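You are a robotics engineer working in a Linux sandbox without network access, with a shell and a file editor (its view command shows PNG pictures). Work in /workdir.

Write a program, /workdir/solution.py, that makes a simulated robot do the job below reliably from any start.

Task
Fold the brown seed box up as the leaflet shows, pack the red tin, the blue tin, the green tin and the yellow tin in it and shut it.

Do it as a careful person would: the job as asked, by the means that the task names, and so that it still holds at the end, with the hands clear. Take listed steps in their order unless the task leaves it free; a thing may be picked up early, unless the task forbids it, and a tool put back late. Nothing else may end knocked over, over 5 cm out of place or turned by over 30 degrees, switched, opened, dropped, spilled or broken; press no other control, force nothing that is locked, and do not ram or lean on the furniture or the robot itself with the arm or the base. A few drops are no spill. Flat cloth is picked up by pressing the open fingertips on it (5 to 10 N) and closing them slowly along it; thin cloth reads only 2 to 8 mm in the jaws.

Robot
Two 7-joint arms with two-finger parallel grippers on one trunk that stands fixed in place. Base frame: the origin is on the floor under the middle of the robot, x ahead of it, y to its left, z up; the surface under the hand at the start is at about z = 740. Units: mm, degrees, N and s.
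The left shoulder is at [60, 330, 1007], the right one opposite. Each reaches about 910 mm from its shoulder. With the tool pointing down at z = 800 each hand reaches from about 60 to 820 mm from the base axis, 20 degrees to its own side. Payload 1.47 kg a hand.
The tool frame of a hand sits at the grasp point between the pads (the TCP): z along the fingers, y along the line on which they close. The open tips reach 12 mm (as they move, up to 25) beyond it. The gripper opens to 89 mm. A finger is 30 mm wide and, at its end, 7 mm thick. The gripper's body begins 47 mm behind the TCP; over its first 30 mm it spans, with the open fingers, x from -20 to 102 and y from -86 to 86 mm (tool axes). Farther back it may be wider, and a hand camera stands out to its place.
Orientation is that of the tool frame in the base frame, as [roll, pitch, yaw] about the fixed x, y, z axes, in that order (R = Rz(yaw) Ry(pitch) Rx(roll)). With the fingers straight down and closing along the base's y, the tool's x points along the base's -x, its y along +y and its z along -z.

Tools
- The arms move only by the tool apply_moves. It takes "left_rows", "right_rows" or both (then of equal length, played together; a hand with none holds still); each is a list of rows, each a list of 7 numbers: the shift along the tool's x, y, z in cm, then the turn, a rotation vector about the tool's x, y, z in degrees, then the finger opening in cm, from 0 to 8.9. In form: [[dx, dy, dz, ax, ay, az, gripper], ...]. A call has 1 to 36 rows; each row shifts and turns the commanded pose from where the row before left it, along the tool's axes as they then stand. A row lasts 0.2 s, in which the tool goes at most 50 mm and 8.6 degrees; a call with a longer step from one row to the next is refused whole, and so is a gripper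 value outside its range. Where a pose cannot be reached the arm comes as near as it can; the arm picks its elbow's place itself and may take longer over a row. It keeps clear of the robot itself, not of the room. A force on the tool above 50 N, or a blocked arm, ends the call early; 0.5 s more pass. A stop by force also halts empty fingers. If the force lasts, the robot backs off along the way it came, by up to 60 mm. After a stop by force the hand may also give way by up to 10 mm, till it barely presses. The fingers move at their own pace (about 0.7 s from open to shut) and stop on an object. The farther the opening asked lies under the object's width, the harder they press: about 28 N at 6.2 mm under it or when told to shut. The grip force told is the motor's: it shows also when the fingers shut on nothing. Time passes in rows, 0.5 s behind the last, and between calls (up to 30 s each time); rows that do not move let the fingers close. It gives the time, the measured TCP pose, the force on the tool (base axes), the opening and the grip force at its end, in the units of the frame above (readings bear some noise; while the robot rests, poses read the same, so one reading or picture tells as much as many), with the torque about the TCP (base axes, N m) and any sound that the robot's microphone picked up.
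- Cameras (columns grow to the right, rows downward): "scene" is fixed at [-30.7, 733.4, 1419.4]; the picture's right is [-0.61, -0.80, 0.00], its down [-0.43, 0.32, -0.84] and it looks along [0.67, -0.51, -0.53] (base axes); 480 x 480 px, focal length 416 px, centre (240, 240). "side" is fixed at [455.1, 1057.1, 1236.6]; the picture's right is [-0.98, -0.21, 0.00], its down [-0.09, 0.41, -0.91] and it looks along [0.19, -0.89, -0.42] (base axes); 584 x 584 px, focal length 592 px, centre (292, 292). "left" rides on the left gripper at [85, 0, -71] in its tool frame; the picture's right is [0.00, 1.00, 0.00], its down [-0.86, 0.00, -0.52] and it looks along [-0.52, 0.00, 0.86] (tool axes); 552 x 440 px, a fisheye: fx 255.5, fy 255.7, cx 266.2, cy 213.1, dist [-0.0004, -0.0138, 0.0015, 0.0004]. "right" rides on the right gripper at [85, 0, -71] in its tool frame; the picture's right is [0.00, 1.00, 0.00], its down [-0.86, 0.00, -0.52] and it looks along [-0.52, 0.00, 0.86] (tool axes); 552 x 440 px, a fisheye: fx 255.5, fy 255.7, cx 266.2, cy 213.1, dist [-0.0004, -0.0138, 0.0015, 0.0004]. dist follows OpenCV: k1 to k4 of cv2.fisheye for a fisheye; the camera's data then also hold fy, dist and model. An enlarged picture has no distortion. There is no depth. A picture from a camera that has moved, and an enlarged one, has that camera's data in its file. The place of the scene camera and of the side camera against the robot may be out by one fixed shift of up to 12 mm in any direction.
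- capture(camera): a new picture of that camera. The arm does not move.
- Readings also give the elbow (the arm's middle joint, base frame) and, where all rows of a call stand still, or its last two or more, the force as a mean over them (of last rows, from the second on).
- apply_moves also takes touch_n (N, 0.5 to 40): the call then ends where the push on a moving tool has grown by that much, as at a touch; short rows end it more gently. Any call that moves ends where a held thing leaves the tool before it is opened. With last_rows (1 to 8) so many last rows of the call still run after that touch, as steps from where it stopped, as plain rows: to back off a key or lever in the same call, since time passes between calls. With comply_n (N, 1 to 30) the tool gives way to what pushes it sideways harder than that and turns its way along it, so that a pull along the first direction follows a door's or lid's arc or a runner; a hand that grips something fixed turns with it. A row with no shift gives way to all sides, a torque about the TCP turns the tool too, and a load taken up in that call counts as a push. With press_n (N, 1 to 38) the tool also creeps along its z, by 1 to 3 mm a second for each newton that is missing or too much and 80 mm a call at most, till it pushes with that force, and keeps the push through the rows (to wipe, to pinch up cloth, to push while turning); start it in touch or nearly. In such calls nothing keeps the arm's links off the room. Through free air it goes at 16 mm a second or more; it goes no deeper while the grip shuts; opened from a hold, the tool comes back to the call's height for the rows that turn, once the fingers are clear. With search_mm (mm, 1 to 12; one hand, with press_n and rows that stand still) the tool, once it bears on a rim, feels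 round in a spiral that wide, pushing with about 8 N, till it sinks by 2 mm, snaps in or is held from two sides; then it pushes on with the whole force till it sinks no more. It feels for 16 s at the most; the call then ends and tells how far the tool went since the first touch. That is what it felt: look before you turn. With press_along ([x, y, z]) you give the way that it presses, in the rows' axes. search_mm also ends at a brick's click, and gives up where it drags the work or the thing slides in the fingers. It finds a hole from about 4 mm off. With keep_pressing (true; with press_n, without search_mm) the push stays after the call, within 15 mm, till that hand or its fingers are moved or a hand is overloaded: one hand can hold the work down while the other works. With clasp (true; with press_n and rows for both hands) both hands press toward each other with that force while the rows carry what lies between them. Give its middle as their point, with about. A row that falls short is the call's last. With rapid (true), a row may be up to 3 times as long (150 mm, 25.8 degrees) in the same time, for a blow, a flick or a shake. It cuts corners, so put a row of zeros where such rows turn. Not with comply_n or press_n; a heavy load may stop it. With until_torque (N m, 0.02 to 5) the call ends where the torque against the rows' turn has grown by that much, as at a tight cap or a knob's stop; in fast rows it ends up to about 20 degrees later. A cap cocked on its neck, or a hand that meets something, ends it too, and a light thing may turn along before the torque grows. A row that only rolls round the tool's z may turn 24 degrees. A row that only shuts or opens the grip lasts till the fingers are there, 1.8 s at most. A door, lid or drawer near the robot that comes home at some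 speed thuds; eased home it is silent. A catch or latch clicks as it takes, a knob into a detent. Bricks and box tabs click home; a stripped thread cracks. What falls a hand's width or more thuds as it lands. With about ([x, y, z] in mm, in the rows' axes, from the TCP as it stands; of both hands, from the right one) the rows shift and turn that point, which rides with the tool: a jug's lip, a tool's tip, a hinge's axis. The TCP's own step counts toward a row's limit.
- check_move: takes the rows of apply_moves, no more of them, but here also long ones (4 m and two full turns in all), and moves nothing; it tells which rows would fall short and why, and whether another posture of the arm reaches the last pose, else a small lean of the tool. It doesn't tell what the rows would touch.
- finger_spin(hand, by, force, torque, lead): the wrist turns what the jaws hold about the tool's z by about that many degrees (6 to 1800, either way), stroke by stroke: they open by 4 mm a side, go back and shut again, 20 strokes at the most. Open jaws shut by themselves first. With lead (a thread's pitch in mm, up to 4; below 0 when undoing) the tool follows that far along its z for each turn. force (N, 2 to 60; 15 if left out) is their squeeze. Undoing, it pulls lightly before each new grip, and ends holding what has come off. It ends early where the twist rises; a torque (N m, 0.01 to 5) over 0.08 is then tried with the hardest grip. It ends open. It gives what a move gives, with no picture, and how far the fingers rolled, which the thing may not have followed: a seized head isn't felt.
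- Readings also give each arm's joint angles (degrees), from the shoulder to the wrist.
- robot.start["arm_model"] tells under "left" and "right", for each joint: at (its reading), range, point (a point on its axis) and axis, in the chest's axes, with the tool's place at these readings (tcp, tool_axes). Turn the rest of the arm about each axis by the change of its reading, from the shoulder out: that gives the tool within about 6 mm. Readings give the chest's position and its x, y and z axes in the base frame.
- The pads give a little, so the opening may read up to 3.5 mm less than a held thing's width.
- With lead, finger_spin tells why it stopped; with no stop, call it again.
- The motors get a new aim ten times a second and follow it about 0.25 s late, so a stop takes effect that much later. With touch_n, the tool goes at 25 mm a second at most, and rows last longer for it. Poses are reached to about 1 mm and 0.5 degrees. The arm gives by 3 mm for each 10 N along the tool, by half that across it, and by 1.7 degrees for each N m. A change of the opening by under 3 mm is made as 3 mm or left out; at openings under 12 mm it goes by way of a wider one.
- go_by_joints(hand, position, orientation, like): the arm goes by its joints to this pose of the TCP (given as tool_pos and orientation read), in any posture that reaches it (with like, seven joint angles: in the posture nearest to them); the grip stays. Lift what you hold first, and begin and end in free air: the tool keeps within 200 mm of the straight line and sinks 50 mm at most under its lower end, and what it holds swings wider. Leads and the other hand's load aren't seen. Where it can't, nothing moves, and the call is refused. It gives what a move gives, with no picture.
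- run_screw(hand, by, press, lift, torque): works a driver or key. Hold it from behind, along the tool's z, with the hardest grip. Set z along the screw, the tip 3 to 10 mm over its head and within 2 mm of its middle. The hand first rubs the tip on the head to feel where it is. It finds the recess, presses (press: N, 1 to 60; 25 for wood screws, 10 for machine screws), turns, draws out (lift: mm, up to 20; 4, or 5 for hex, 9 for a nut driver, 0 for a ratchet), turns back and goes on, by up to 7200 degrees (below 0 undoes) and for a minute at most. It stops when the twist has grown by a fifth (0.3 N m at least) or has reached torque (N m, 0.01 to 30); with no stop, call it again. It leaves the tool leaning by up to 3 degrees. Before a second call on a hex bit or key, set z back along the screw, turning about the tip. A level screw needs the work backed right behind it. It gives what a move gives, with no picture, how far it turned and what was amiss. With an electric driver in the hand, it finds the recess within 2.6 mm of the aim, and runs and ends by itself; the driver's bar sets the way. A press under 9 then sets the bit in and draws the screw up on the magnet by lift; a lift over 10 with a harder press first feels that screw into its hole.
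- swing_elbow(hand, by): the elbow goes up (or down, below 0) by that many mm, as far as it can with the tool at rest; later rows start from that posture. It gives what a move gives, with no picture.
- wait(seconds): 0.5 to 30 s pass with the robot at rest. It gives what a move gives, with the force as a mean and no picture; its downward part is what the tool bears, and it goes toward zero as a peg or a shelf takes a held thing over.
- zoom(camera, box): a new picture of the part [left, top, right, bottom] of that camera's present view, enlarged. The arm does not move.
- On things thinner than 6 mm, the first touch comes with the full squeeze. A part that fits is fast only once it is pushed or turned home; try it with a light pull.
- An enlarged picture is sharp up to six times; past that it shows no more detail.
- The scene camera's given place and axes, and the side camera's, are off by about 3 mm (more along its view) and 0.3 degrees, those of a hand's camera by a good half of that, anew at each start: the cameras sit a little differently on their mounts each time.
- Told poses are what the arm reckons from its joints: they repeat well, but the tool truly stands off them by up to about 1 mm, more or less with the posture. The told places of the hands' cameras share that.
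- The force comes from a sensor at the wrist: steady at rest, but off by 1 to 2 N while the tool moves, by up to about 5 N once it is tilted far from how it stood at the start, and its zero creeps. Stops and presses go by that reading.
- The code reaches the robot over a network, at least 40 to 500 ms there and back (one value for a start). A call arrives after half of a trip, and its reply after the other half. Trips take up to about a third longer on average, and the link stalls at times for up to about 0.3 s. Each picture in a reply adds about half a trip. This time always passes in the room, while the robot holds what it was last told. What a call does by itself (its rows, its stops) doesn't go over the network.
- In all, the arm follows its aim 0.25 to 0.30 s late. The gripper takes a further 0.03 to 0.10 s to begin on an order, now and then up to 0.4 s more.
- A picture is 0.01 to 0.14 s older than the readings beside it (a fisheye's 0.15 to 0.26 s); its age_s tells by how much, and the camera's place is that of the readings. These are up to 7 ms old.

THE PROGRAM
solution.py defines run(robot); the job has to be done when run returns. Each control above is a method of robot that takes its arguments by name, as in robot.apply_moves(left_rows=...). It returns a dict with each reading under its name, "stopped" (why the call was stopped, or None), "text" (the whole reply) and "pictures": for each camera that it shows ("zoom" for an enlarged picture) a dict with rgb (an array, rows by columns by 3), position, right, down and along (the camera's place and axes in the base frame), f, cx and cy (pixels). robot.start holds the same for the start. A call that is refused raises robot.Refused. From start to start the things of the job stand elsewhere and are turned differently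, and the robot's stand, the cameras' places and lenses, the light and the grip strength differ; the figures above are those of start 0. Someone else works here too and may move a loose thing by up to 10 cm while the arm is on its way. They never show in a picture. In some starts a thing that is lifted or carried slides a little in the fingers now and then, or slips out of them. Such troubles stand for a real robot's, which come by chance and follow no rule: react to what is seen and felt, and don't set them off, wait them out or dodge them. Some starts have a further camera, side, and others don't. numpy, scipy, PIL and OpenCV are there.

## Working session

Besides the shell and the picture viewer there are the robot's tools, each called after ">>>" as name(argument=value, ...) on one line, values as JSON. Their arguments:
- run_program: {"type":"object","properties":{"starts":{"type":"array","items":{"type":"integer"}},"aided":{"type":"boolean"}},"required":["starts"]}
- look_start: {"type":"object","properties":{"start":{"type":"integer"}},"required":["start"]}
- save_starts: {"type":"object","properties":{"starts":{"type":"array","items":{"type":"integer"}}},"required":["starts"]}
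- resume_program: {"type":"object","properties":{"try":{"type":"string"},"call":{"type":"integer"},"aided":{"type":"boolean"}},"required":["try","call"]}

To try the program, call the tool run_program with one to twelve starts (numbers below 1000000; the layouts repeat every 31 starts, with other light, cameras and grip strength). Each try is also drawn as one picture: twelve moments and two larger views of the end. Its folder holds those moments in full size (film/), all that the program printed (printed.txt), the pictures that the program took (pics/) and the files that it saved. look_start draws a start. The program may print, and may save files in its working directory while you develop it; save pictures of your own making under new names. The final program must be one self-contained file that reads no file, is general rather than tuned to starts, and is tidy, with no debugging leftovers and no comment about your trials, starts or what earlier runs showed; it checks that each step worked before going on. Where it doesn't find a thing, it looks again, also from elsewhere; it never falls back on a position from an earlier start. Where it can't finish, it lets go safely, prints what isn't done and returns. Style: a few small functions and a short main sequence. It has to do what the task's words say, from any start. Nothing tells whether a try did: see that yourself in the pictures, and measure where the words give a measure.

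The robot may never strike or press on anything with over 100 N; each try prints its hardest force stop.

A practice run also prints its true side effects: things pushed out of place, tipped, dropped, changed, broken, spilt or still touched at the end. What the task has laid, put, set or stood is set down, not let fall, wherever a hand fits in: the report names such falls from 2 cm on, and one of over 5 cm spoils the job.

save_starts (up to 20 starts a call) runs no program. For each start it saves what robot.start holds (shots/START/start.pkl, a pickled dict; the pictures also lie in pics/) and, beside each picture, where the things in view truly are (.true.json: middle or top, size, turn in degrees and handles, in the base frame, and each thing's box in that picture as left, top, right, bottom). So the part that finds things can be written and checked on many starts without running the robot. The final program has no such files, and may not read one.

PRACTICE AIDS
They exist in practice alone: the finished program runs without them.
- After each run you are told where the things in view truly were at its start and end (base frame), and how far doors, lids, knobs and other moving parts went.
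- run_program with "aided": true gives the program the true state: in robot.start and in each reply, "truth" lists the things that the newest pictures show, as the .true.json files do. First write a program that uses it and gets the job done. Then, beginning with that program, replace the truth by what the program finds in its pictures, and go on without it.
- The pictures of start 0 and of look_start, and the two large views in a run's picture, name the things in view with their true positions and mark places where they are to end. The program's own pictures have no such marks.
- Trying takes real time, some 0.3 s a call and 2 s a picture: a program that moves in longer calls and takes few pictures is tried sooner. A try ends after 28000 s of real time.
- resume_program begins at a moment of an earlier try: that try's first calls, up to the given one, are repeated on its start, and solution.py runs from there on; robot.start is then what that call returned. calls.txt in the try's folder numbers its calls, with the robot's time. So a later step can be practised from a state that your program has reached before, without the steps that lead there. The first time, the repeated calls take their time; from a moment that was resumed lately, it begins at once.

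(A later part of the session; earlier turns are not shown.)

View /workdir/view/all_scene_0.png

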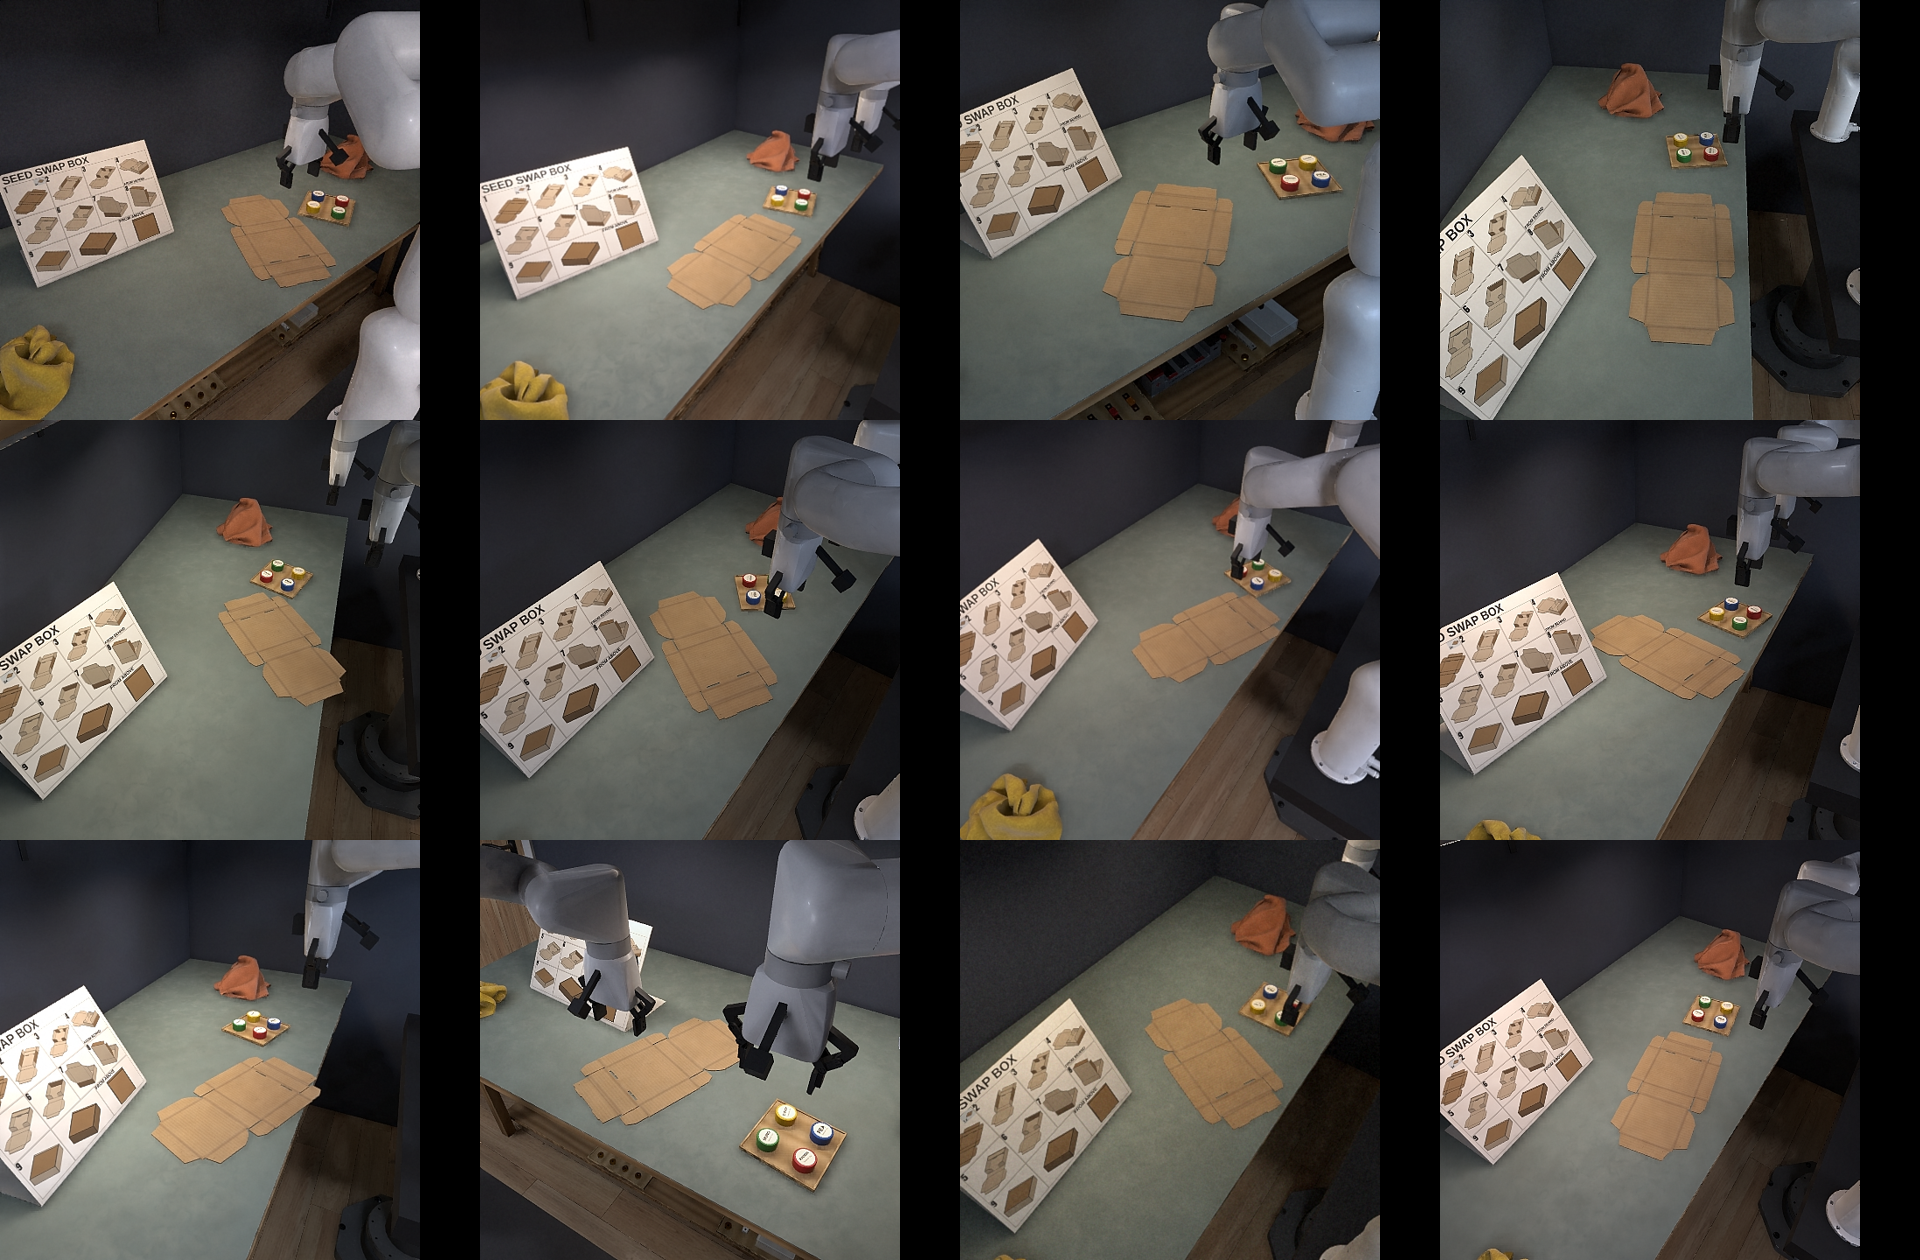

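View /workdir/view/all_left_0.png

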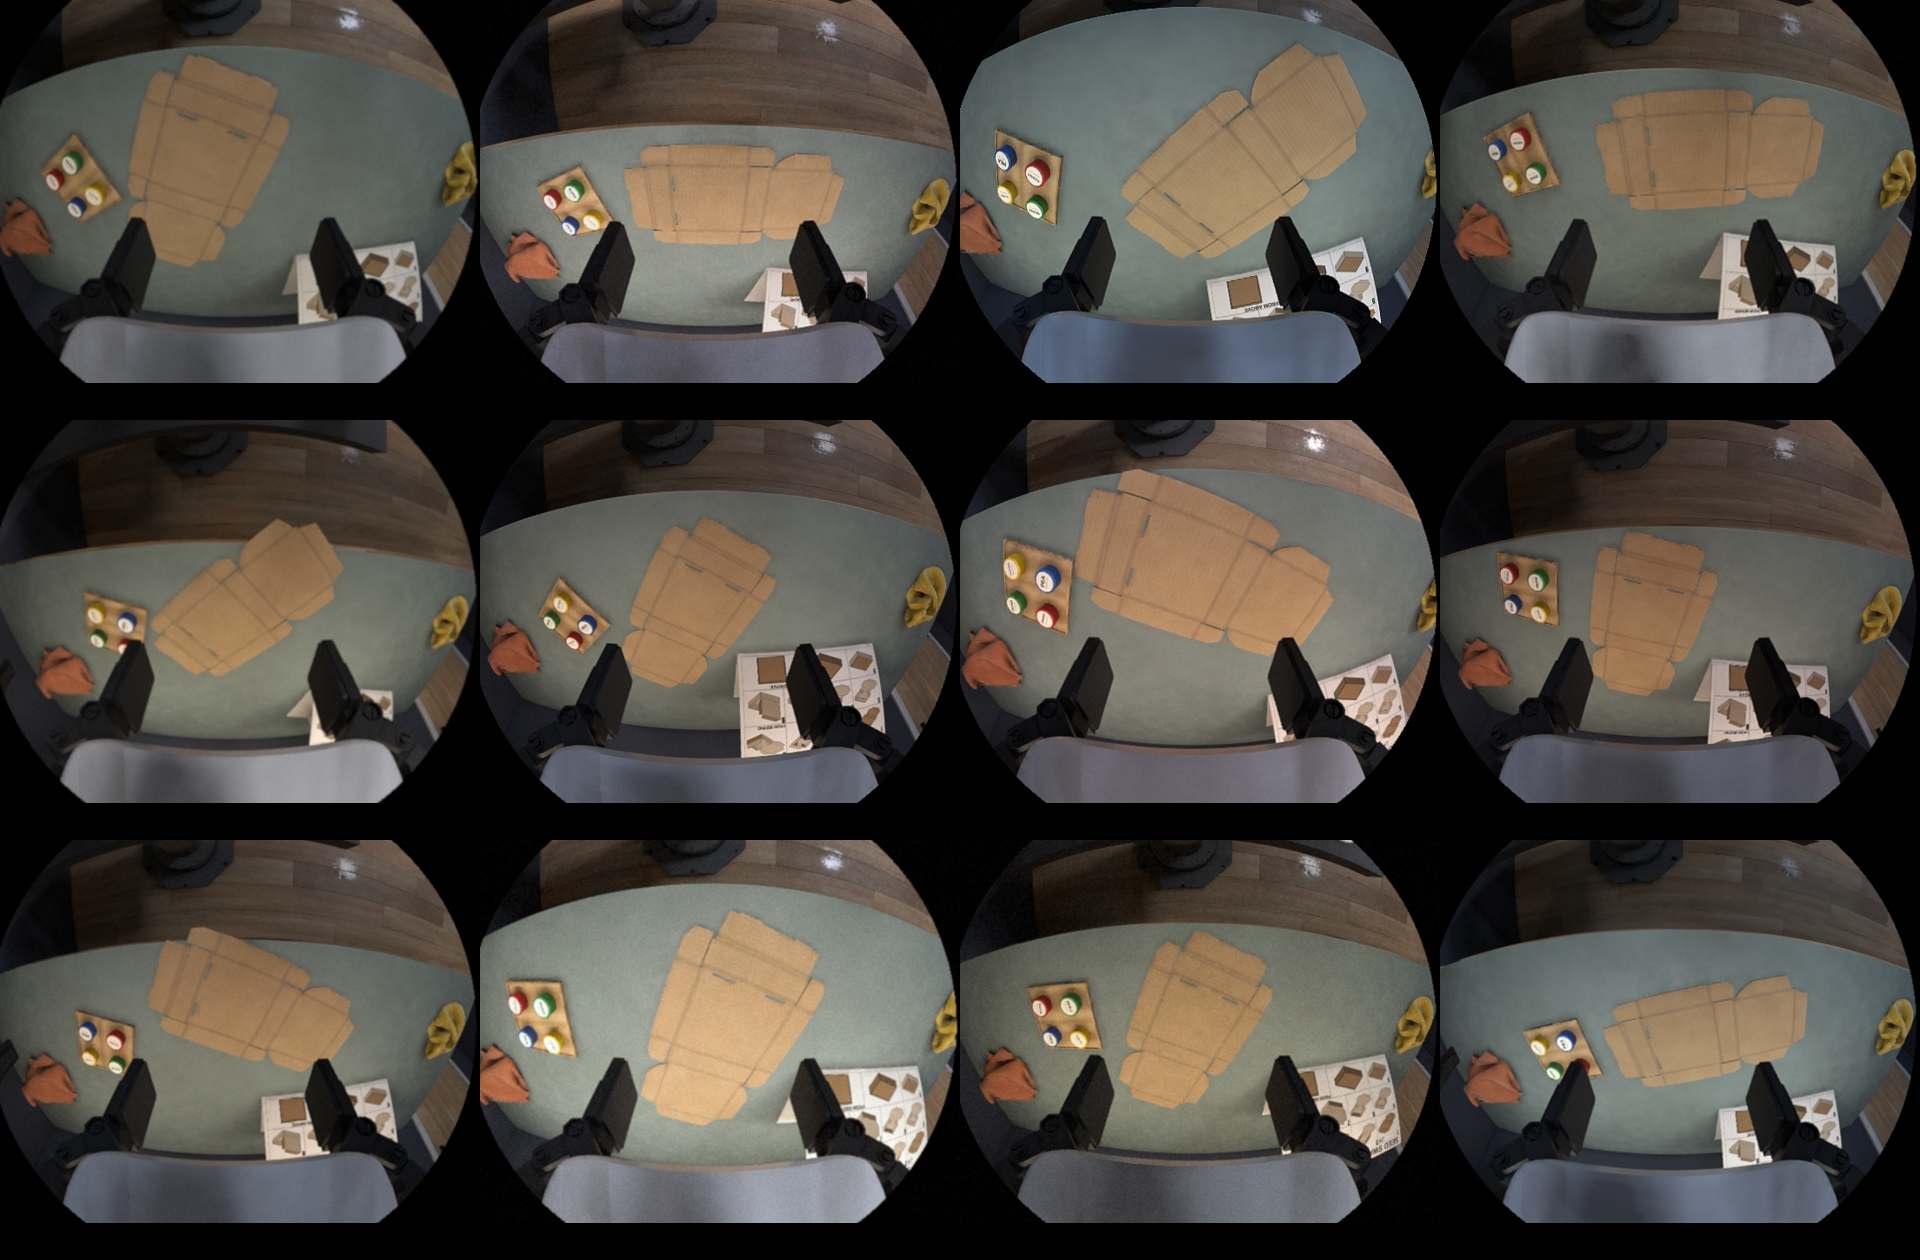

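```bash
cd /workdir && cat > solution.py <<'E'
import numpy as np, pickle
from PIL import Image
def run(robot):
    k=0
    for cam,box in [('scene',[0,150,200,350]),('scene',[0,175,90,265]),('scene',[80,160,180,260]),('scene',[10,240,110,340]),('scene',[100,200,200,300]),('scene',[240,200,400,360]),('side',[210,200,480,400]),('side',[370,0,530,200])]:
        r=robot.zoom(camera=cam,box=box)
        print({a:b for a,b in r.items() if a!='pictures'} if k==0 else '')
        k+=1
E
```

```text
(no output)
```

>>> run_program(starts=[0], aided=true)

```text
start 0: the program ran to its end; ended at 4 s after 8 calls; force stops 0; side effects: none; picture: runs/003_start0/film.png
truly, at the start (base frame, mm): brown seed box middle [535.0, 36.0, 741.0], turned -111.0 degrees; tin middle [561.0, -306.0, 758.0], turned 15.0 degrees; brown seed box inside top [537.0, 35.0, 743.0], turned -111.0 degrees; tin middle [636.0, -268.0, 758.0], turned 24.0 degrees; tin middle [522.0, -232.0, 758.0], turned 33.0 degrees; tin middle [597.0, -193.0, 758.0], turned 42.0 degrees; brown seed box front wall middle [444.0, 72.0, 741.0], turned to -0.0 degrees (shut 90.0, open 0.0); brown seed box wall top middle [420.0, 81.0, 741.0], turned to -0.0 degrees (shut 90.0, open 0.0); brown seed box inner wall middle [398.0, 90.0, 741.0], turned to 0.0 degrees (shut 90.0, open 0.0); brown seed box left front ear middle [479.0, 168.0, 741.0], turned to -0.0 degrees (shut 90.0, open 0.0); brown seed box left side middle [573.0, 132.0, 741.0], turned to 0.0 degrees (shut 90.0, open 0.0); brown seed box right front ear middle [404.0, -23.0, 741.0], turned to -0.0 degrees (shut 90.0, open 0.0); brown seed box right side middle [497.0, -60.0, 741.0], turned to 0.0 degrees (shut 90.0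, open 0.0); brown seed box back wall middle [626.0, 0.0, 741.0], turned to -0.0 degrees (shut 90.0, open 0.0); brown seed box left back ear middle [664.0, 96.0, 741.0], turned to 0.0 degrees (shut 90.0, open 0.0); brown seed box right back ear middle [588.0, -96.0, 741.0], turned to 0.0 degrees (shut 90.0, open 0.0)
truly, at the end (base frame, mm): brown seed box middle [535.0, 36.0, 741.0], turned -111.0 degrees; tin middle [561.0, -306.0, 758.0], turned 15.0 degrees; brown seed box inside top [537.0, 35.0, 743.0], turned -111.0 degrees; tin middle [636.0, -268.0, 758.0], turned 24.0 degrees; tin middle [522.0, -232.0, 758.0], turned 33.0 degrees; tin middle [597.0, -193.0, 758.0], turned 42.0 degrees; brown seed box front wall middle [444.0, 72.0, 741.0], turned to -0.0 degrees (shut 90.0, open 0.0); brown seed box wall top middle [420.0, 81.0, 741.0], turned to -0.0 degrees (shut 90.0, open 0.0); brown seed box inner wall middle [398.0, 90.0, 741.0], turned to 0.0 degrees (shut 90.0, open 0.0); brown seed box left front ear middle [479.0, 168.0, 741.0], turned to -0.0 degrees (shut 90.0, open 0.0); brown seed box left side middle [573.0, 132.0, 741.0], turned to 0.0 degrees (shut 90.0, open 0.0); brown seed box right front ear middle [404.0, -23.0, 741.0], turned to -0.0 degrees (shut 90.0, open 0.0); brown seed box right side middle [497.0, -60.0, 741.0], turned to 0.0 degrees (shut 90.0, open 0.0); brown seed box back wall middle [626.0, 0.0, 741.0], turned to -0.0 degrees (shut 90.0, open 0.0); brown seed box left back ear middle [664.0, 96.0, 741.0], turned to 0.0 degrees (shut 90.0, open 0.0); brown seed box right back ear middle [588.0, -96.0, 741.0], turned to 0.0 degrees (shut 90.0, open 0.0)
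truly, parts that move: brown seed box front wall turns from 90 (shut) to 0 (open) degrees: -0 at the start, -0 to -0 on the way, -0 at the end; brown seed box wall top turns from 90 (shut) to 0 (open) degrees: -0 at the start, -0 to -0 on the way, -0 at the end; brown seed box inner wall turns from 90 (shut) to 0 (open) degrees: 0 at the start, 0 to 0 on the way, 0 at the end; brown seed box left front ear turns from 90 (shut) to 0 (open) degrees: -0 at the start, -0 to -0 on the way, -0 at the end; brown seed box left side turns from 90 (shut) to 0 (open) degrees: 0 at the start, 0 to 0 on the way, 0 at the end; brown seed box right front ear turns from 90 (shut) to 0 (open) degrees: -0 at the start, -0 to -0 on the way, -0 at the end; brown seed box right side turns from 90 (shut) to 0 (open) degrees: 0 at the start, 0 to 0 on the way, 0 at the end; brown seed box back wall turns from 90 (shut) to 0 (open) degrees: -0 at the start, -0 to -0 on the way, -0 at the end
136.0, 116.0], 'yaw': -111.0}, {'name': 'tin', 'centre': [636.0, -268.0, 758.0], 'size': [47.0, 47.0, 25.0], 'yaw': 24.0, 'tilt': 0, 'foot_top_z': [746.0, 771.0]}, {'name': 'tin', 'centre': [522.0, -232.0, 758.0], 'size': [47.0, 47.0, 25.0], 'yaw': 33.0, 'tilt': 0, 'foot_top_z': [746.0, 771.0]}, {'name': 'tin', 'centre': [597.0, -193.0, 758.0], 'size': [47.0, 47.0, 25.0], 'yaw': 42.0, 'tilt': 0, 'foot_top_z': [746.0, 771.0]}, {'name': 'brown seed box front wall', 'centre': [444.0, 72.0, 741.0], 'moves': 'turns', 'axis': [0.37, 0.93, 0.0], 'pivot': [464.0, 64.0, 741.0], 'now': -0.0, 'shut_open': [90.0, 0.0]}, {'name': 'brown seed box wall top', 'centre': [420.0, 81.0, 741.0], 'moves': 'turns', 'axis': [0.37, 0.93, 0.0], 'pivot': [424.0, 79.0, 741.0], 'now': -0.0, 'shut_open': [90.0, 0.0]}, {'name': 'brown seed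 box inner wall', 'centre': [398.0, 90.0, 741.0], 'handles': [[385.0, 95.0, 741.0]], 'moves': 'turns', 'axis': [0.37, 0.93, 0.0], 'pivot': [417.0, 82.0, 741.0], 'now': 0.0, 'shut_open': [90.0, 0.0]}, {'name': 'brown seed box left front ear', 'centre': [479.0, 168.0, 741.0], 'handles': [[457.0, 168.0, 741.0]], 'moves': 'turns', 'axis': [0.37, 0.93, 0.0], 'pivot': [505.0, 159.0, 741.0], 'now': -0.0, 'shut_open': [90.0, 0.0]}, {'name': 'brown seed box left side', 'centre': [573.0, 132.0, 741.0], 'moves': 'turns', 'axis': [0.93, -0.37, 0.0], 'pivot': [565.0, 112.0, 741.0], 'now': 0.0, 'shut_open': [90.0, 0.0]}, {'name': 'brown seed box right front ear', 'centre': [404.0, -23.0, 741.0], 'handles': [[386.0, -12.0, 741.0]], 'moves': 'turns', 'axis': [0.37, 0.93, 0.0], 'pivot': [429.0, -34.0, 741.0], 'now': -0.0, 'shut_open': [90.0, 0.0]}, {'name': 'brown seed box right side', 'centre': [497.0, -60.0, 741.0], 'moves': 'turns', 'axis': [-0.93, 0.37, 0.0], 'pivot': [505.0, -40.0, 741.0], 'now': 0.0, 'shut_open': [90.0, 0.0]}, {'name': 'brown seed box back wall', 'centre': [626.0, 0.0, 741.0], 'moves': 'turns', 'axis': [-0.37, -0.93, 0.0], 'pivot': [606.0, 8.0, 741.0], 'now': -0.0, 'shut_open': [90.0, 0.0]}, {'name': 'brown seed box left back ear', 'centre': [664.0, 96.0, 741.0], 'handles': [[677.0, 81.0, 741.0]], 'moves': 'turns', 'axis': [-0.37, -0.93, 0.0], 'pivot': [641.0, 105.0, 741.0], 'now': 0.0, 'shut_open': [90.0, 0.0]}, {'name': 'brown seed box right back ear', 'centre': [588.0, -96.0, 741.0], 'handles': [[607.0, -99.0, 741.0]], 'moves': 'turns', 'axis': [-0.37, -0.93, 0.0], 'pivot': [565.0, -88.0, 741.0], 'now': 0.0, 'shut_open': [90.0, 0.0]}]}
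```

```bash
cd /workdir && ls -R runs | head -80; cat runs/003_start0/calls.txt
```

```text
runs:
003_start0

runs/003_start0:
calls.txt
film
film.png
pics
printed.txt
solution.py

runs/003_start0/film:
00_0s.png
01_0s.png
02_0s.png
03_0s.png
04_0s.png
05_0s.png
06_4s.png
07_4s.png
08_4s.png
09_4s.png
10_4s.png
11_4s.png

runs/003_start0/pics:
000_left.json
000_left.png
000_right.json
000_right.png
000_scene.json
000_scene.png
000_side.json
000_side.png
001_zoom.json
001_zoom.png
002_zoom.json
002_zoom.png
003_zoom.json
003_zoom.png
004_zoom.json
004_zoom.png
005_zoom.json
005_zoom.png
006_zoom.json
006_zoom.png
007_zoom.json
007_zoom.png
008_zoom.json
008_zoom.png
1 0.2 s zoom
2 0.7 s zoom
3 1.1 s zoom
4 1.6 s zoom
5 2.0 s zoom
6 2.5 s zoom
7 3.0 s zoom
8 3.4 s zoom
```

View /workdir/runs/003_start0/pics/001_zoom.png

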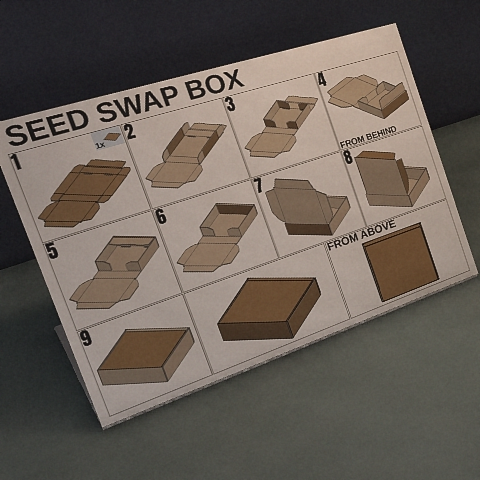

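```bash
cd /workdir && cat > dev/sheet.py <<'E'
import sys
from PIL import Image, ImageDraw
# sheet.py out cols size files...
out,cols,size=sys.argv[1],int(sys.argv[2]),int(sys.argv[3])
fs=sys.argv[4:]
ims=[Image.open(f).convert('RGB') for f in fs]
ims=[im.resize((size,int(size*im.height/im.width)),Image.LANCZOS) for im in ims]
h=max(im.height for im in ims)
rows=(len(ims)+cols-1)//cols
W=Image.new('RGB',(cols*size,rows*h))
for i,im in enumerate(ims):
    ImageDraw.Draw(im).text((3,3),fs[i].split('/')[-1],fill=(255,255,0))
    W.paste(im,((i%cols)*size,(i//cols)*h))
W.save(out); print(W.size)
E
python3 dev/sheet.py view/a.png 2 800 runs/003_start0/pics/00[2-5]_zoom.png; cat runs/003_start0/pics/002_zoom.json; python3 -c "
from PIL import Image; print(Image.open('runs/003_start0/pics/002_zoom.png').size)"
```

```text
(1600, 1600)
{"position": [-30.7, 733.4, 1419.4], "right": [-0.6058, -0.7956, 0.0], "down": [-0.4254, 0.324, -0.845], "along": [0.6723, -0.512, -0.5347], "f": 2218.4, "cx": 1280.0, "cy": 346.7, "age_s": 0.081}(480, 480)
```

View /workdir/view/a.png

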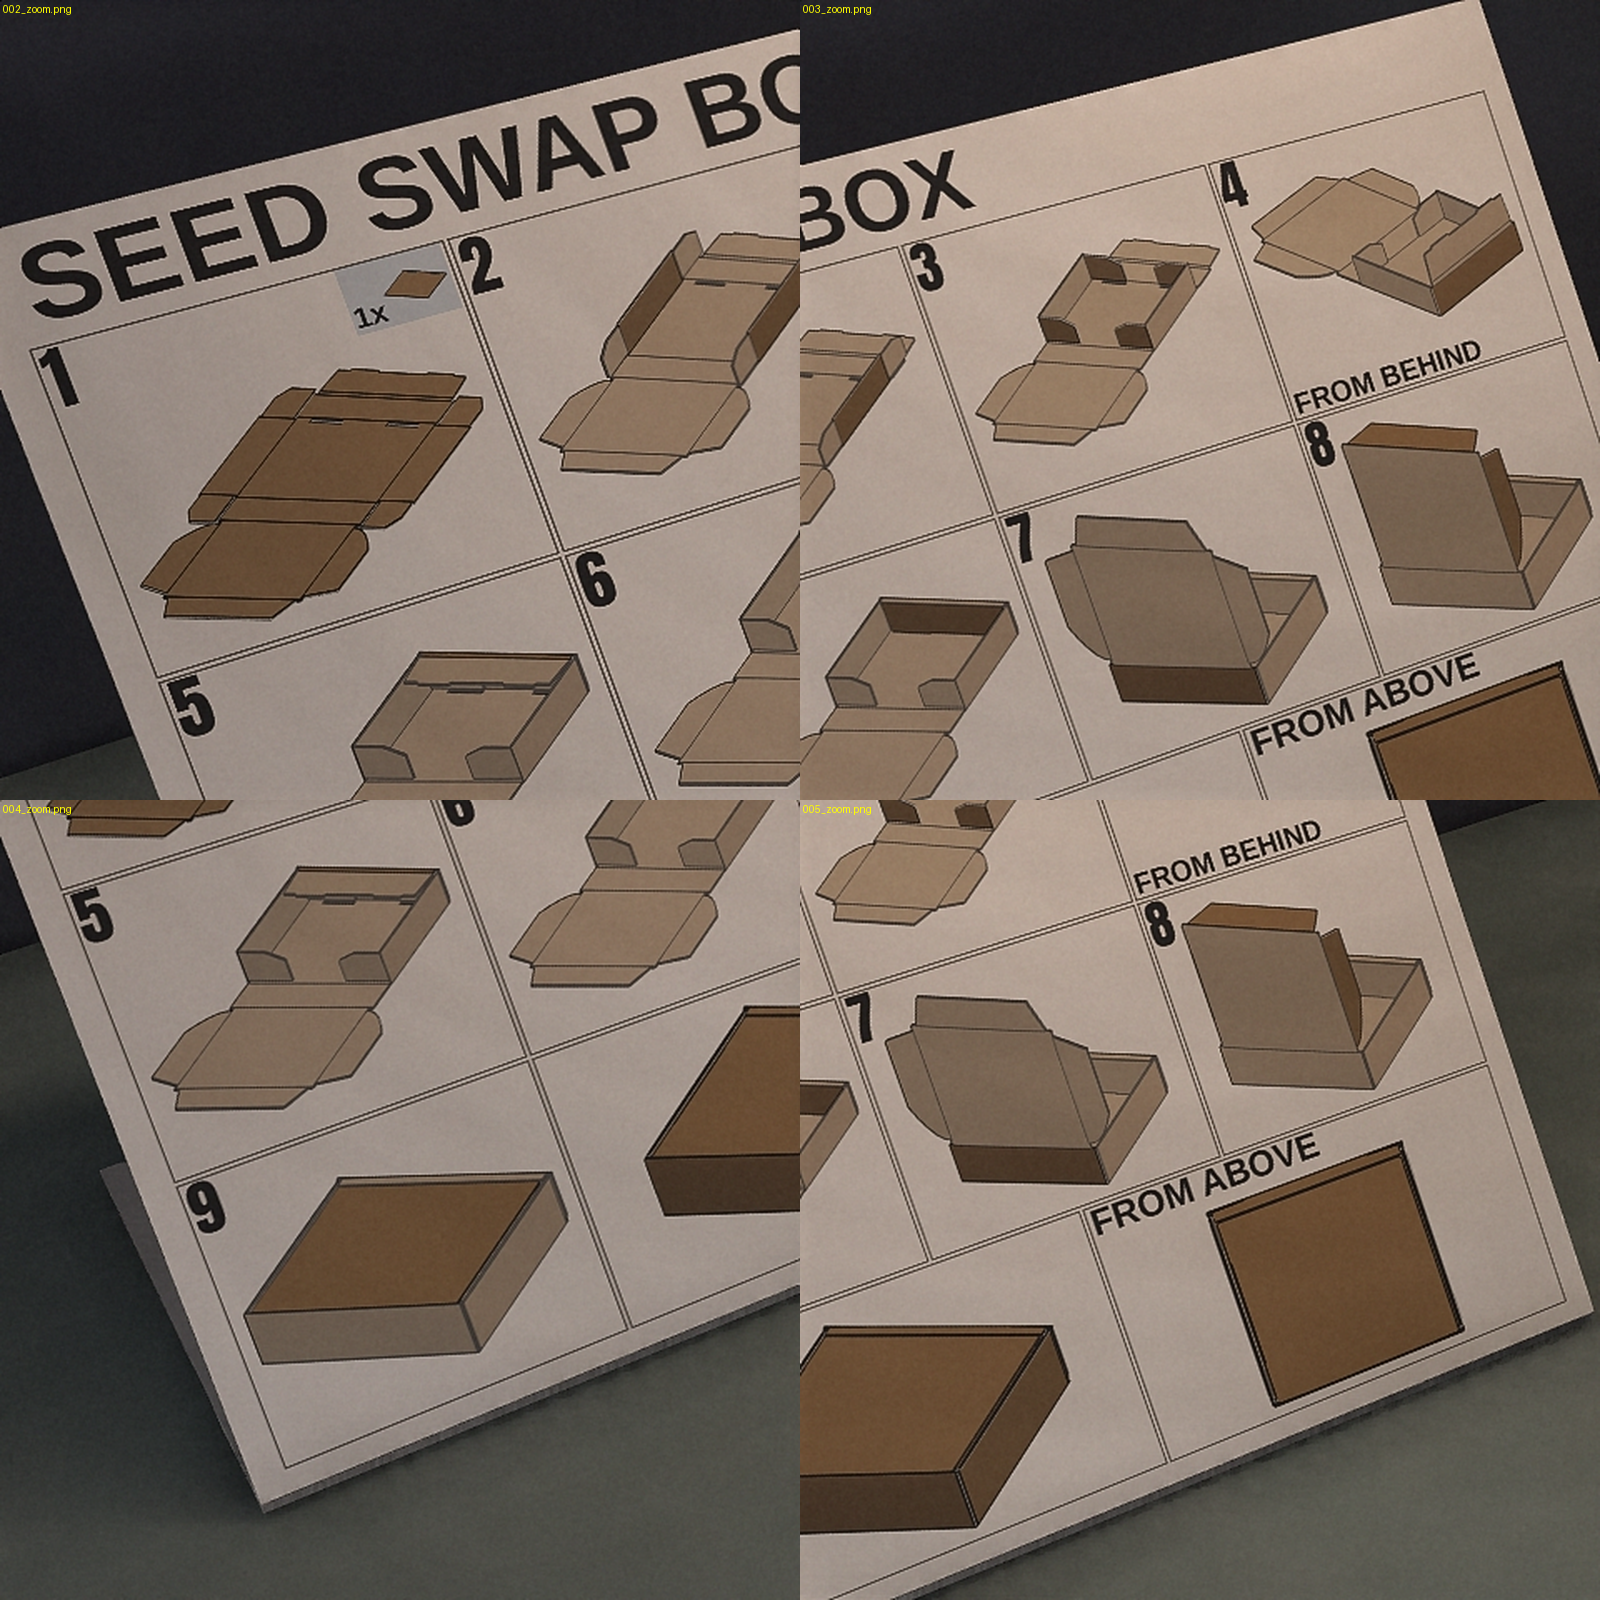

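```bash
cd /workdir && python3 dev/sheet.py view/a.png 3 600 runs/003_start0/pics/00[6-8]_zoom.png; cat > dev/parts.py <<'E'
import json,numpy as np,collections
D=collections.defaultdict(list)
for s in range(31):
    th={}
    for c in ['scene','left','right','side']:
        t=json.load(open(f'shots/{s}/pics/000_{c}.true.json'))
        for x in t['things']: th[x['name']]=x
    b=th['brown seed box']; a=np.radians(b['yaw']); R=np.array([[np.cos(a),-np.sin(a),0],[np.sin(a),np.cos(a),0],[0,0,1]]); c=np.array(b['centre'])
    for n,x in th.items():
        if 'seed box' in n:
            for k in('centre','pivot','top'):
                if k in x: D[n,k].append(R.T@(np.array(x[k])-c))
            if 'handles' in x: D[n,'h'].append(R.T@(np.array(x['handles'][0])-c))
            if 'axis' in x: D[n,'axis'].append(R.T@np.array(x['axis']))
            if 'shut_open' in x: D[n,'so'].append(x['shut_open'])
        elif n!='tin': print(s,x)
for k,v in D.items(): print(k,len(v),np.mean(v,0).round(1),np.std(v,0).round(1))
E
python3 dev/parts.py | cut -c1-200
```

```text
(1800, 600)
1 {'name': 'tin board', 'centre': [617.0, -133.0, 745.0], 'size': [170.0, 170.0, 10.0], 'yaw': 17.0, 'tilt': 0, 'foot_top_z': [740.0, 750.0], 'box': [386, 383, 530, 468]}
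2 {'name': 'tin board', 'centre': [598.0, -163.0, 745.0], 'size': [170.0, 170.0, 10.0], 'yaw': -115.0, 'tilt': 0, 'foot_top_z': [740.0, 750.0], 'box': [326, 260, 425, 293]}
3 {'name': 'tin board', 'centre': [498.0, -154.0, 745.0], 'size': [170.0, 170.0, 10.0], 'yaw': -77.0, 'tilt': 0, 'foot_top_z': [740.0, 750.0], 'box': [326, 309, 415, 331]}
4 {'name': 'tin board', 'centre': [592.0, -149.0, 745.0], 'size': [170.0, 170.0, 10.0], 'yaw': 162.0, 'tilt': 0, 'foot_top_z': [740.0, 750.0], 'box': [361, 281, 451, 314]}
5 {'name': 'tin board', 'centre': [614.0, -149.0, 745.0], 'size': [170.0, 170.0, 10.0], 'yaw': 130.0, 'tilt': 0, 'foot_top_z': [740.0, 750.0], 'box': [317, 306, 419, 335]}
7 {'name': 'tin board', 'centre': [512.0, -97.0, 745.0], 'size': [170.0, 170.0, 10.0], 'yaw': -14.0, 'tilt': 0, 'foot_top_z': [740.0, 750.0], 'box': [322, 384, 541, 530]}
8 {'name': 'tin board', 'centre': [633.0, -117.0, 745.0], 'size': [170.0, 170.0, 10.0], 'yaw': -106.0, 'tilt': 0, 'foot_top_z': [740.0, 750.0], 'box': [299, 312, 391, 334]}
10 {'name': 'tin board', 'centre': [530.0, -260.0, 745.0], 'size': [170.0, 170.0, 10.0], 'yaw': 1.0, 'tilt': 0, 'foot_top_z': [740.0, 750.0], 'box': [331, 267, 426, 306]}
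11 {'name': 'tin board', 'centre': [670.0, -105.0, 745.0], 'size': [170.0, 170.0, 10.0], 'yaw': -169.0, 'tilt': 0, 'foot_top_z': [740.0, 750.0], 'box': [320, 394, 537, 537]}
12 {'name': 'tin board', 'centre': [602.0, -125.0, 745.0], 'size': [170.0, 170.0, 10.0], 'yaw': 38.0, 'tilt': 0, 'foot_top_z': [740.0, 750.0], 'box': [319, 293, 401, 322]}
13 {'name': 'tin board', 'centre': [588.0, -64.0, 745.0], 'size': [170.0, 170.0, 10.0], 'yaw': -129.0, 'tilt': 0, 'foot_top_z': [740.0, 750.0], 'box': [318, 284, 406, 316]}
15 {'name': 'tin board', 'centre': [599.0, -201.0, 745.0], 'size': [170.0, 170.0, 10.0], 'yaw': -56.0, 'tilt': 0, 'foot_top_z': [740.0, 750.0], 'box': [287, 273, 387, 302]}
16 {'name': 'tin board', 'centre': [584.0, -138.0, 745.0], 'size': [170.0, 170.0, 10.0], 'yaw': 175.0, 'tilt': 0, 'foot_top_z': [740.0, 750.0], 'box': [341, 284, 414, 314]}
17 {'name': 'tin board', 'centre': [481.0, -96.0, 745.0], 'size': [170.0, 170.0, 10.0], 'yaw': -16.0, 'tilt': 0, 'foot_top_z': [740.0, 750.0], 'box': [427, 314, 535, 350]}
18 {'name': 'tin board', 'centre': [597.0, -120.0, 745.0], 'size': [170.0, 170.0, 10.0], 'yaw': -69.0, 'tilt': 0, 'foot_top_z': [740.0, 750.0], 'box': [332, 282, 391, 309]}
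19 {'name': 'tin board', 'centre': [538.0, -139.0, 745.0], 'size': [170.0, 170.0, 10.0], 'yaw': -175.0, 'tilt': 0, 'foot_top_z': [740.0, 750.0], 'box': [376, 324, 464, 345]}
20 {'name': 'tin board', 'centre': [490.0, -211.0, 745.0], 'size': [170.0, 170.0, 10.0], 'yaw': -156.0, 'tilt': 0, 'foot_top_z': [740.0, 750.0], 'box': [417, 321, 486, 342]}
21 {'name': 'tin board', 'centre': [617.0, -212.0, 745.0], 'size': [170.0, 170.0, 10.0], 'yaw': 110.0, 'tilt': 0, 'foot_top_z': [740.0, 750.0], 'box': [351, 272, 425, 304]}
22 {'name': 'tin board', 'centre': [548.0, -144.0, 745.0], 'size': [170.0, 170.0, 10.0], 'yaw': 44.0, 'tilt': 0, 'foot_top_z': [740.0, 750.0], 'box': [357, 268, 443, 301]}
23 {'name': 'tin board', 'centre': [572.0, -153.0, 745.0], 'size': [170.0, 170.0, 10.0], 'yaw': -160.0, 'tilt': 0, 'foot_top_z': [740.0, 750.0], 'box': [396, 369, 538, 425]}
25 {'name': 'tin board', 'centre': [481.0, -194.0, 745.0], 'size': [170.0, 170.0, 10.0], 'yaw': 2.0, 'tilt': 0, 'foot_top_z': [740.0, 750.0], 'box': [339, 301, 431, 330]}
26 {'name': 'tin board', 'centre': [514.0, -83.0, 745.0], 'size': [170.0, 170.0, 10.0], 'yaw': -19.0, 'tilt': 0, 'foot_top_z': [740.0, 750.0], 'box': [371, 293, 464, 324]}
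27 {'name': 'tin board', 'centre': [584.0, -145.0, 745.0], 'size': [170.0, 170.0, 10.0], 'yaw': -162.0, 'tilt': 0, 'foot_top_z': [740.0, 750.0], 'box': [345, 293, 425, 331]}
28 {'name': 'tin board', 'centre': [604.0, -142.0, 745.0], 'size': [170.0, 170.0, 10.0], 'yaw': 88.0, 'tilt': 0, 'foot_top_z': [740.0, 750.0], 'box': [338, 301, 433, 338]}
29 {'name': 'tin board', 'centre': [617.0, -169.0, 745.0], 'size': [170.0, 170.0, 10.0], 'yaw': -139.0, 'tilt': 0, 'foot_top_z': [740.0, 750.0], 'box': [381, 309, 440, 324]}
30 {'name': 'tin board', 'centre': [512.0, -153.0, 745.0], 'size': [170.0, 170.0, 10.0], 'yaw': 134.0, 'tilt': 0, 'foot_top_z': [740.0, 750.0], 'box': [339, 242, 432, 277]}
('brown seed box', 'centre') 31 [0. 0. 0.] [0. 0. 0.]
('brown seed box inside', 'top') 31 [-0.1  1.8  2. ] [0.4 0.5 0. ]
('brown seed box front wall', 'centre') 30 [  0.  -98.3   0. ] [0.6 0.4 0. ]
('brown seed box front wall', 'pivot') 30 [  0.  -76.5   0. ] [0.6 0.4 0. ]
('brown seed box front wall', 'axis') 30 [-1. -0.  0.] [0. 0. 0.]
('brown seed box front wall', 'so') 30 [90.  0.] [0. 0.]
('brown seed box wall top', 'centre') 29 [ 1.000e-01 -1.231e+02  0.000e+00] [0.7 0.5 0. ]
('brown seed box wall top', 'pivot') 29 [ 1.000e-01 -1.194e+02  0.000e+00] [0.7 0.4 0. ]
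('brown seed box wall top', 'axis') 29 [-1. -0.  0.] [0. 0. 0.]
('brown seed box wall top', 'so') 29 [90.  0.] [0. 0.]
('brown seed box inner wall', 'centre') 27 [   0.  -147.6    0. ] [0.9 0.4 0. ]
('brown seed box inner wall', 'pivot') 27 [  -0.  -126.4    0. ] [0.9 0.3 0. ]
('brown seed box inner wall', 'h') 27 [-1.000e-01 -1.607e+02  0.000e+00] [1.1 0.4 0. ]
('brown seed box inner wall', 'axis') 27 [-1. -0.  0.] [0. 0. 0.]
('brown seed box inner wall', 'so') 27 [90.  0.] [0. 0.]
('brown seed box left front ear', 'centre') 30 [-103.  -100.3    0. ] [0.7 0.8 0. ]
('brown seed box left front ear', 'pivot') 30 [-103.7  -73.     0. ] [0.6 0.7 0. ]
('brown seed box left front ear', 'h') 30 [ -94.1 -121.1    0. ] [0.8 0.6 0. ]
('brown seed box left front ear', 'axis') 30 [-1. -0.  0.] [0. 0. 0.]
('brown seed box left front ear', 'so') 30 [90.  0.] [0. 0.]
('brown seed box left side', 'centre') 30 [-1.032e+02  1.000e-01  0.000e+00] [0.4 0.7 0. ]
('brown seed box left side', 'pivot') 30 [-81.5   0.1   0. ] [0.3 0.5 0. ]
('brown seed box left side', 'axis') 30 [-0.  1.  0.] [0. 0. 0.]
('brown seed box left side', 'so') 30 [90.  0.] [0. 0.]
('brown seed box right front ear', 'centre') 22 [ 103.  -100.3    0. ] [0.8 0.6 0. ]
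('brown seed box right front ear', 'pivot') 22 [103.8 -73.3   0. ] [0.6 0.7 0. ]
('brown seed box right front ear', 'h') 22 [  98.7 -121.1    0. ] [0.8 0.7 0. ]
('brown seed box right front ear', 'axis') 22 [-1.  0.  0.] [0. 0. 0.]
('brown seed box right front ear', 'so') 22 [90.  0.] [0. 0.]
('brown seed box right side', 'centre') 21 [103.1   0.    0. ] [0.3 0.8 0. ]
('brown seed box right side', 'pivot') 21 [81.5 -0.1  0. ] [0.4 0.6 0. ]
('brown seed box right side', 'axis') 21 [-0. -1.  0.] [0. 0. 0.]
('brown seed box right side', 'so') 21 [90.  0.] [0. 0.]
('brown seed box back wall', 'centre') 29 [ 0.2 98.3  0. ] [0.8 0.4 0. ]
('brown seed box back wall', 'pivot') 29 [-0.  76.6  0. ] [0.6 0.4 0. ]
('brown seed box back wall', 'axis') 29 [1. 0. 0.] [0. 0. 0.]
('brown seed box back wall', 'so') 29 [90.  0.] [0. 0.]
('brown seed box left back ear', 'centre') 23 [-102.8   97.6    0. ] [0.6 0.8 0. ]
('brown seed box left back ear', 'pivot') 23 [-103.7   73.2    0. ] [0.6 0.8 0. ]
('brown seed box left back ear', 'h') 23 [-94.1 115.7   0. ] [0.7 0.8 0. ]
('brown seed box left back ear', 'axis') 23 [1. 0. 0.] [0. 0. 0.]
('brown seed box left back ear', 'so') 23 [90.  0.] [0. 0.]
('brown seed box right back ear', 'centre') 14 [103.   97.4   0. ] [0.8 0.7 0. ]
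('brown seed box right back ear', 'pivot') 14 [103.9  73.1   0. ] [0.6 0.6 0. ]
('brown seed box right back ear', 'h') 14 [ 98.9 115.5   0. ] [0.7 0.6 0. ]
('brown seed box right back ear', 'axis') 14 [ 1. -0.  0.] [0. 0. 0.]
('brown seed box right back ear', 'so') 14 [90.  0.] [0. 0.]
('brown seed box left lid wing', 'centre') 11 [-93.4 194.2   0. ] [1.1 0.6 0. ]
('brown seed box left lid wing', 'pivot') 11 [-77.1 191.6   0. ] [1.1 0.6 0. ]
('brown seed box left lid wing', 'h') 11 [-104.1  203.7    0. ] [1.  0.7 0. ]
('brown seed box left lid wing', 'axis') 11 [-0.  1.  0.] [0. 0. 0.]
('brown seed box left lid wing', 'so') 11 [90.  0.] [0. 0.]
('brown seed box lid', 'centre') 9 [ -0.5 191.4   0. ] [0.9 0.4 0. ]
('brown seed box lid', 'pivot') 9 [ -0.2 119.6   0. ] [0.7 0.3 0. ]
('brown seed box lid', 'axis') 9 [1. 0. 0.] [0. 0. 0.]
('brown seed box lid', 'so') 9 [90.  0.] [0. 0.]
('brown seed box lid flap', 'centre') 4 [1.000e-01 2.801e+02 0.000e+00] [1.5 0.4 0. ]
('brown seed box lid flap', 'pivot') 4 [-2.000e-01  2.626e+02  0.000e+00] [1.4 0.6 0. ]
('brown seed box lid flap', 'h') 4 [-2.000e-01  2.896e+02  0.000e+00] [1.5 0.4 0. ]
('brown seed box lid flap', 'axis') 4 [1. 0. 0.] [0. 0. 0.]
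('brown seed box lid flap', 'so') 4 [90.  0.] [0. 0.]
('brown seed box right lid wing', 'centre') 4 [ 93.2 194.3   0. ] [1.  0.6 0. ]
('brown seed box right lid wing', 'pivot') 4 [ 76.9 191.3   0. ] [0.8 0.2 0. ]
('brown seed box right lid wing', 'h') 4 [103.8 203.7   0. ] [1.1 0.4 0. ]
('brown seed box right lid wing', 'axis') 4 [-0. -1.  0.] [0. 0. 0.]
('brown seed box right lid wing', 'so') 4 [90.  0.] [0. 0.]
```

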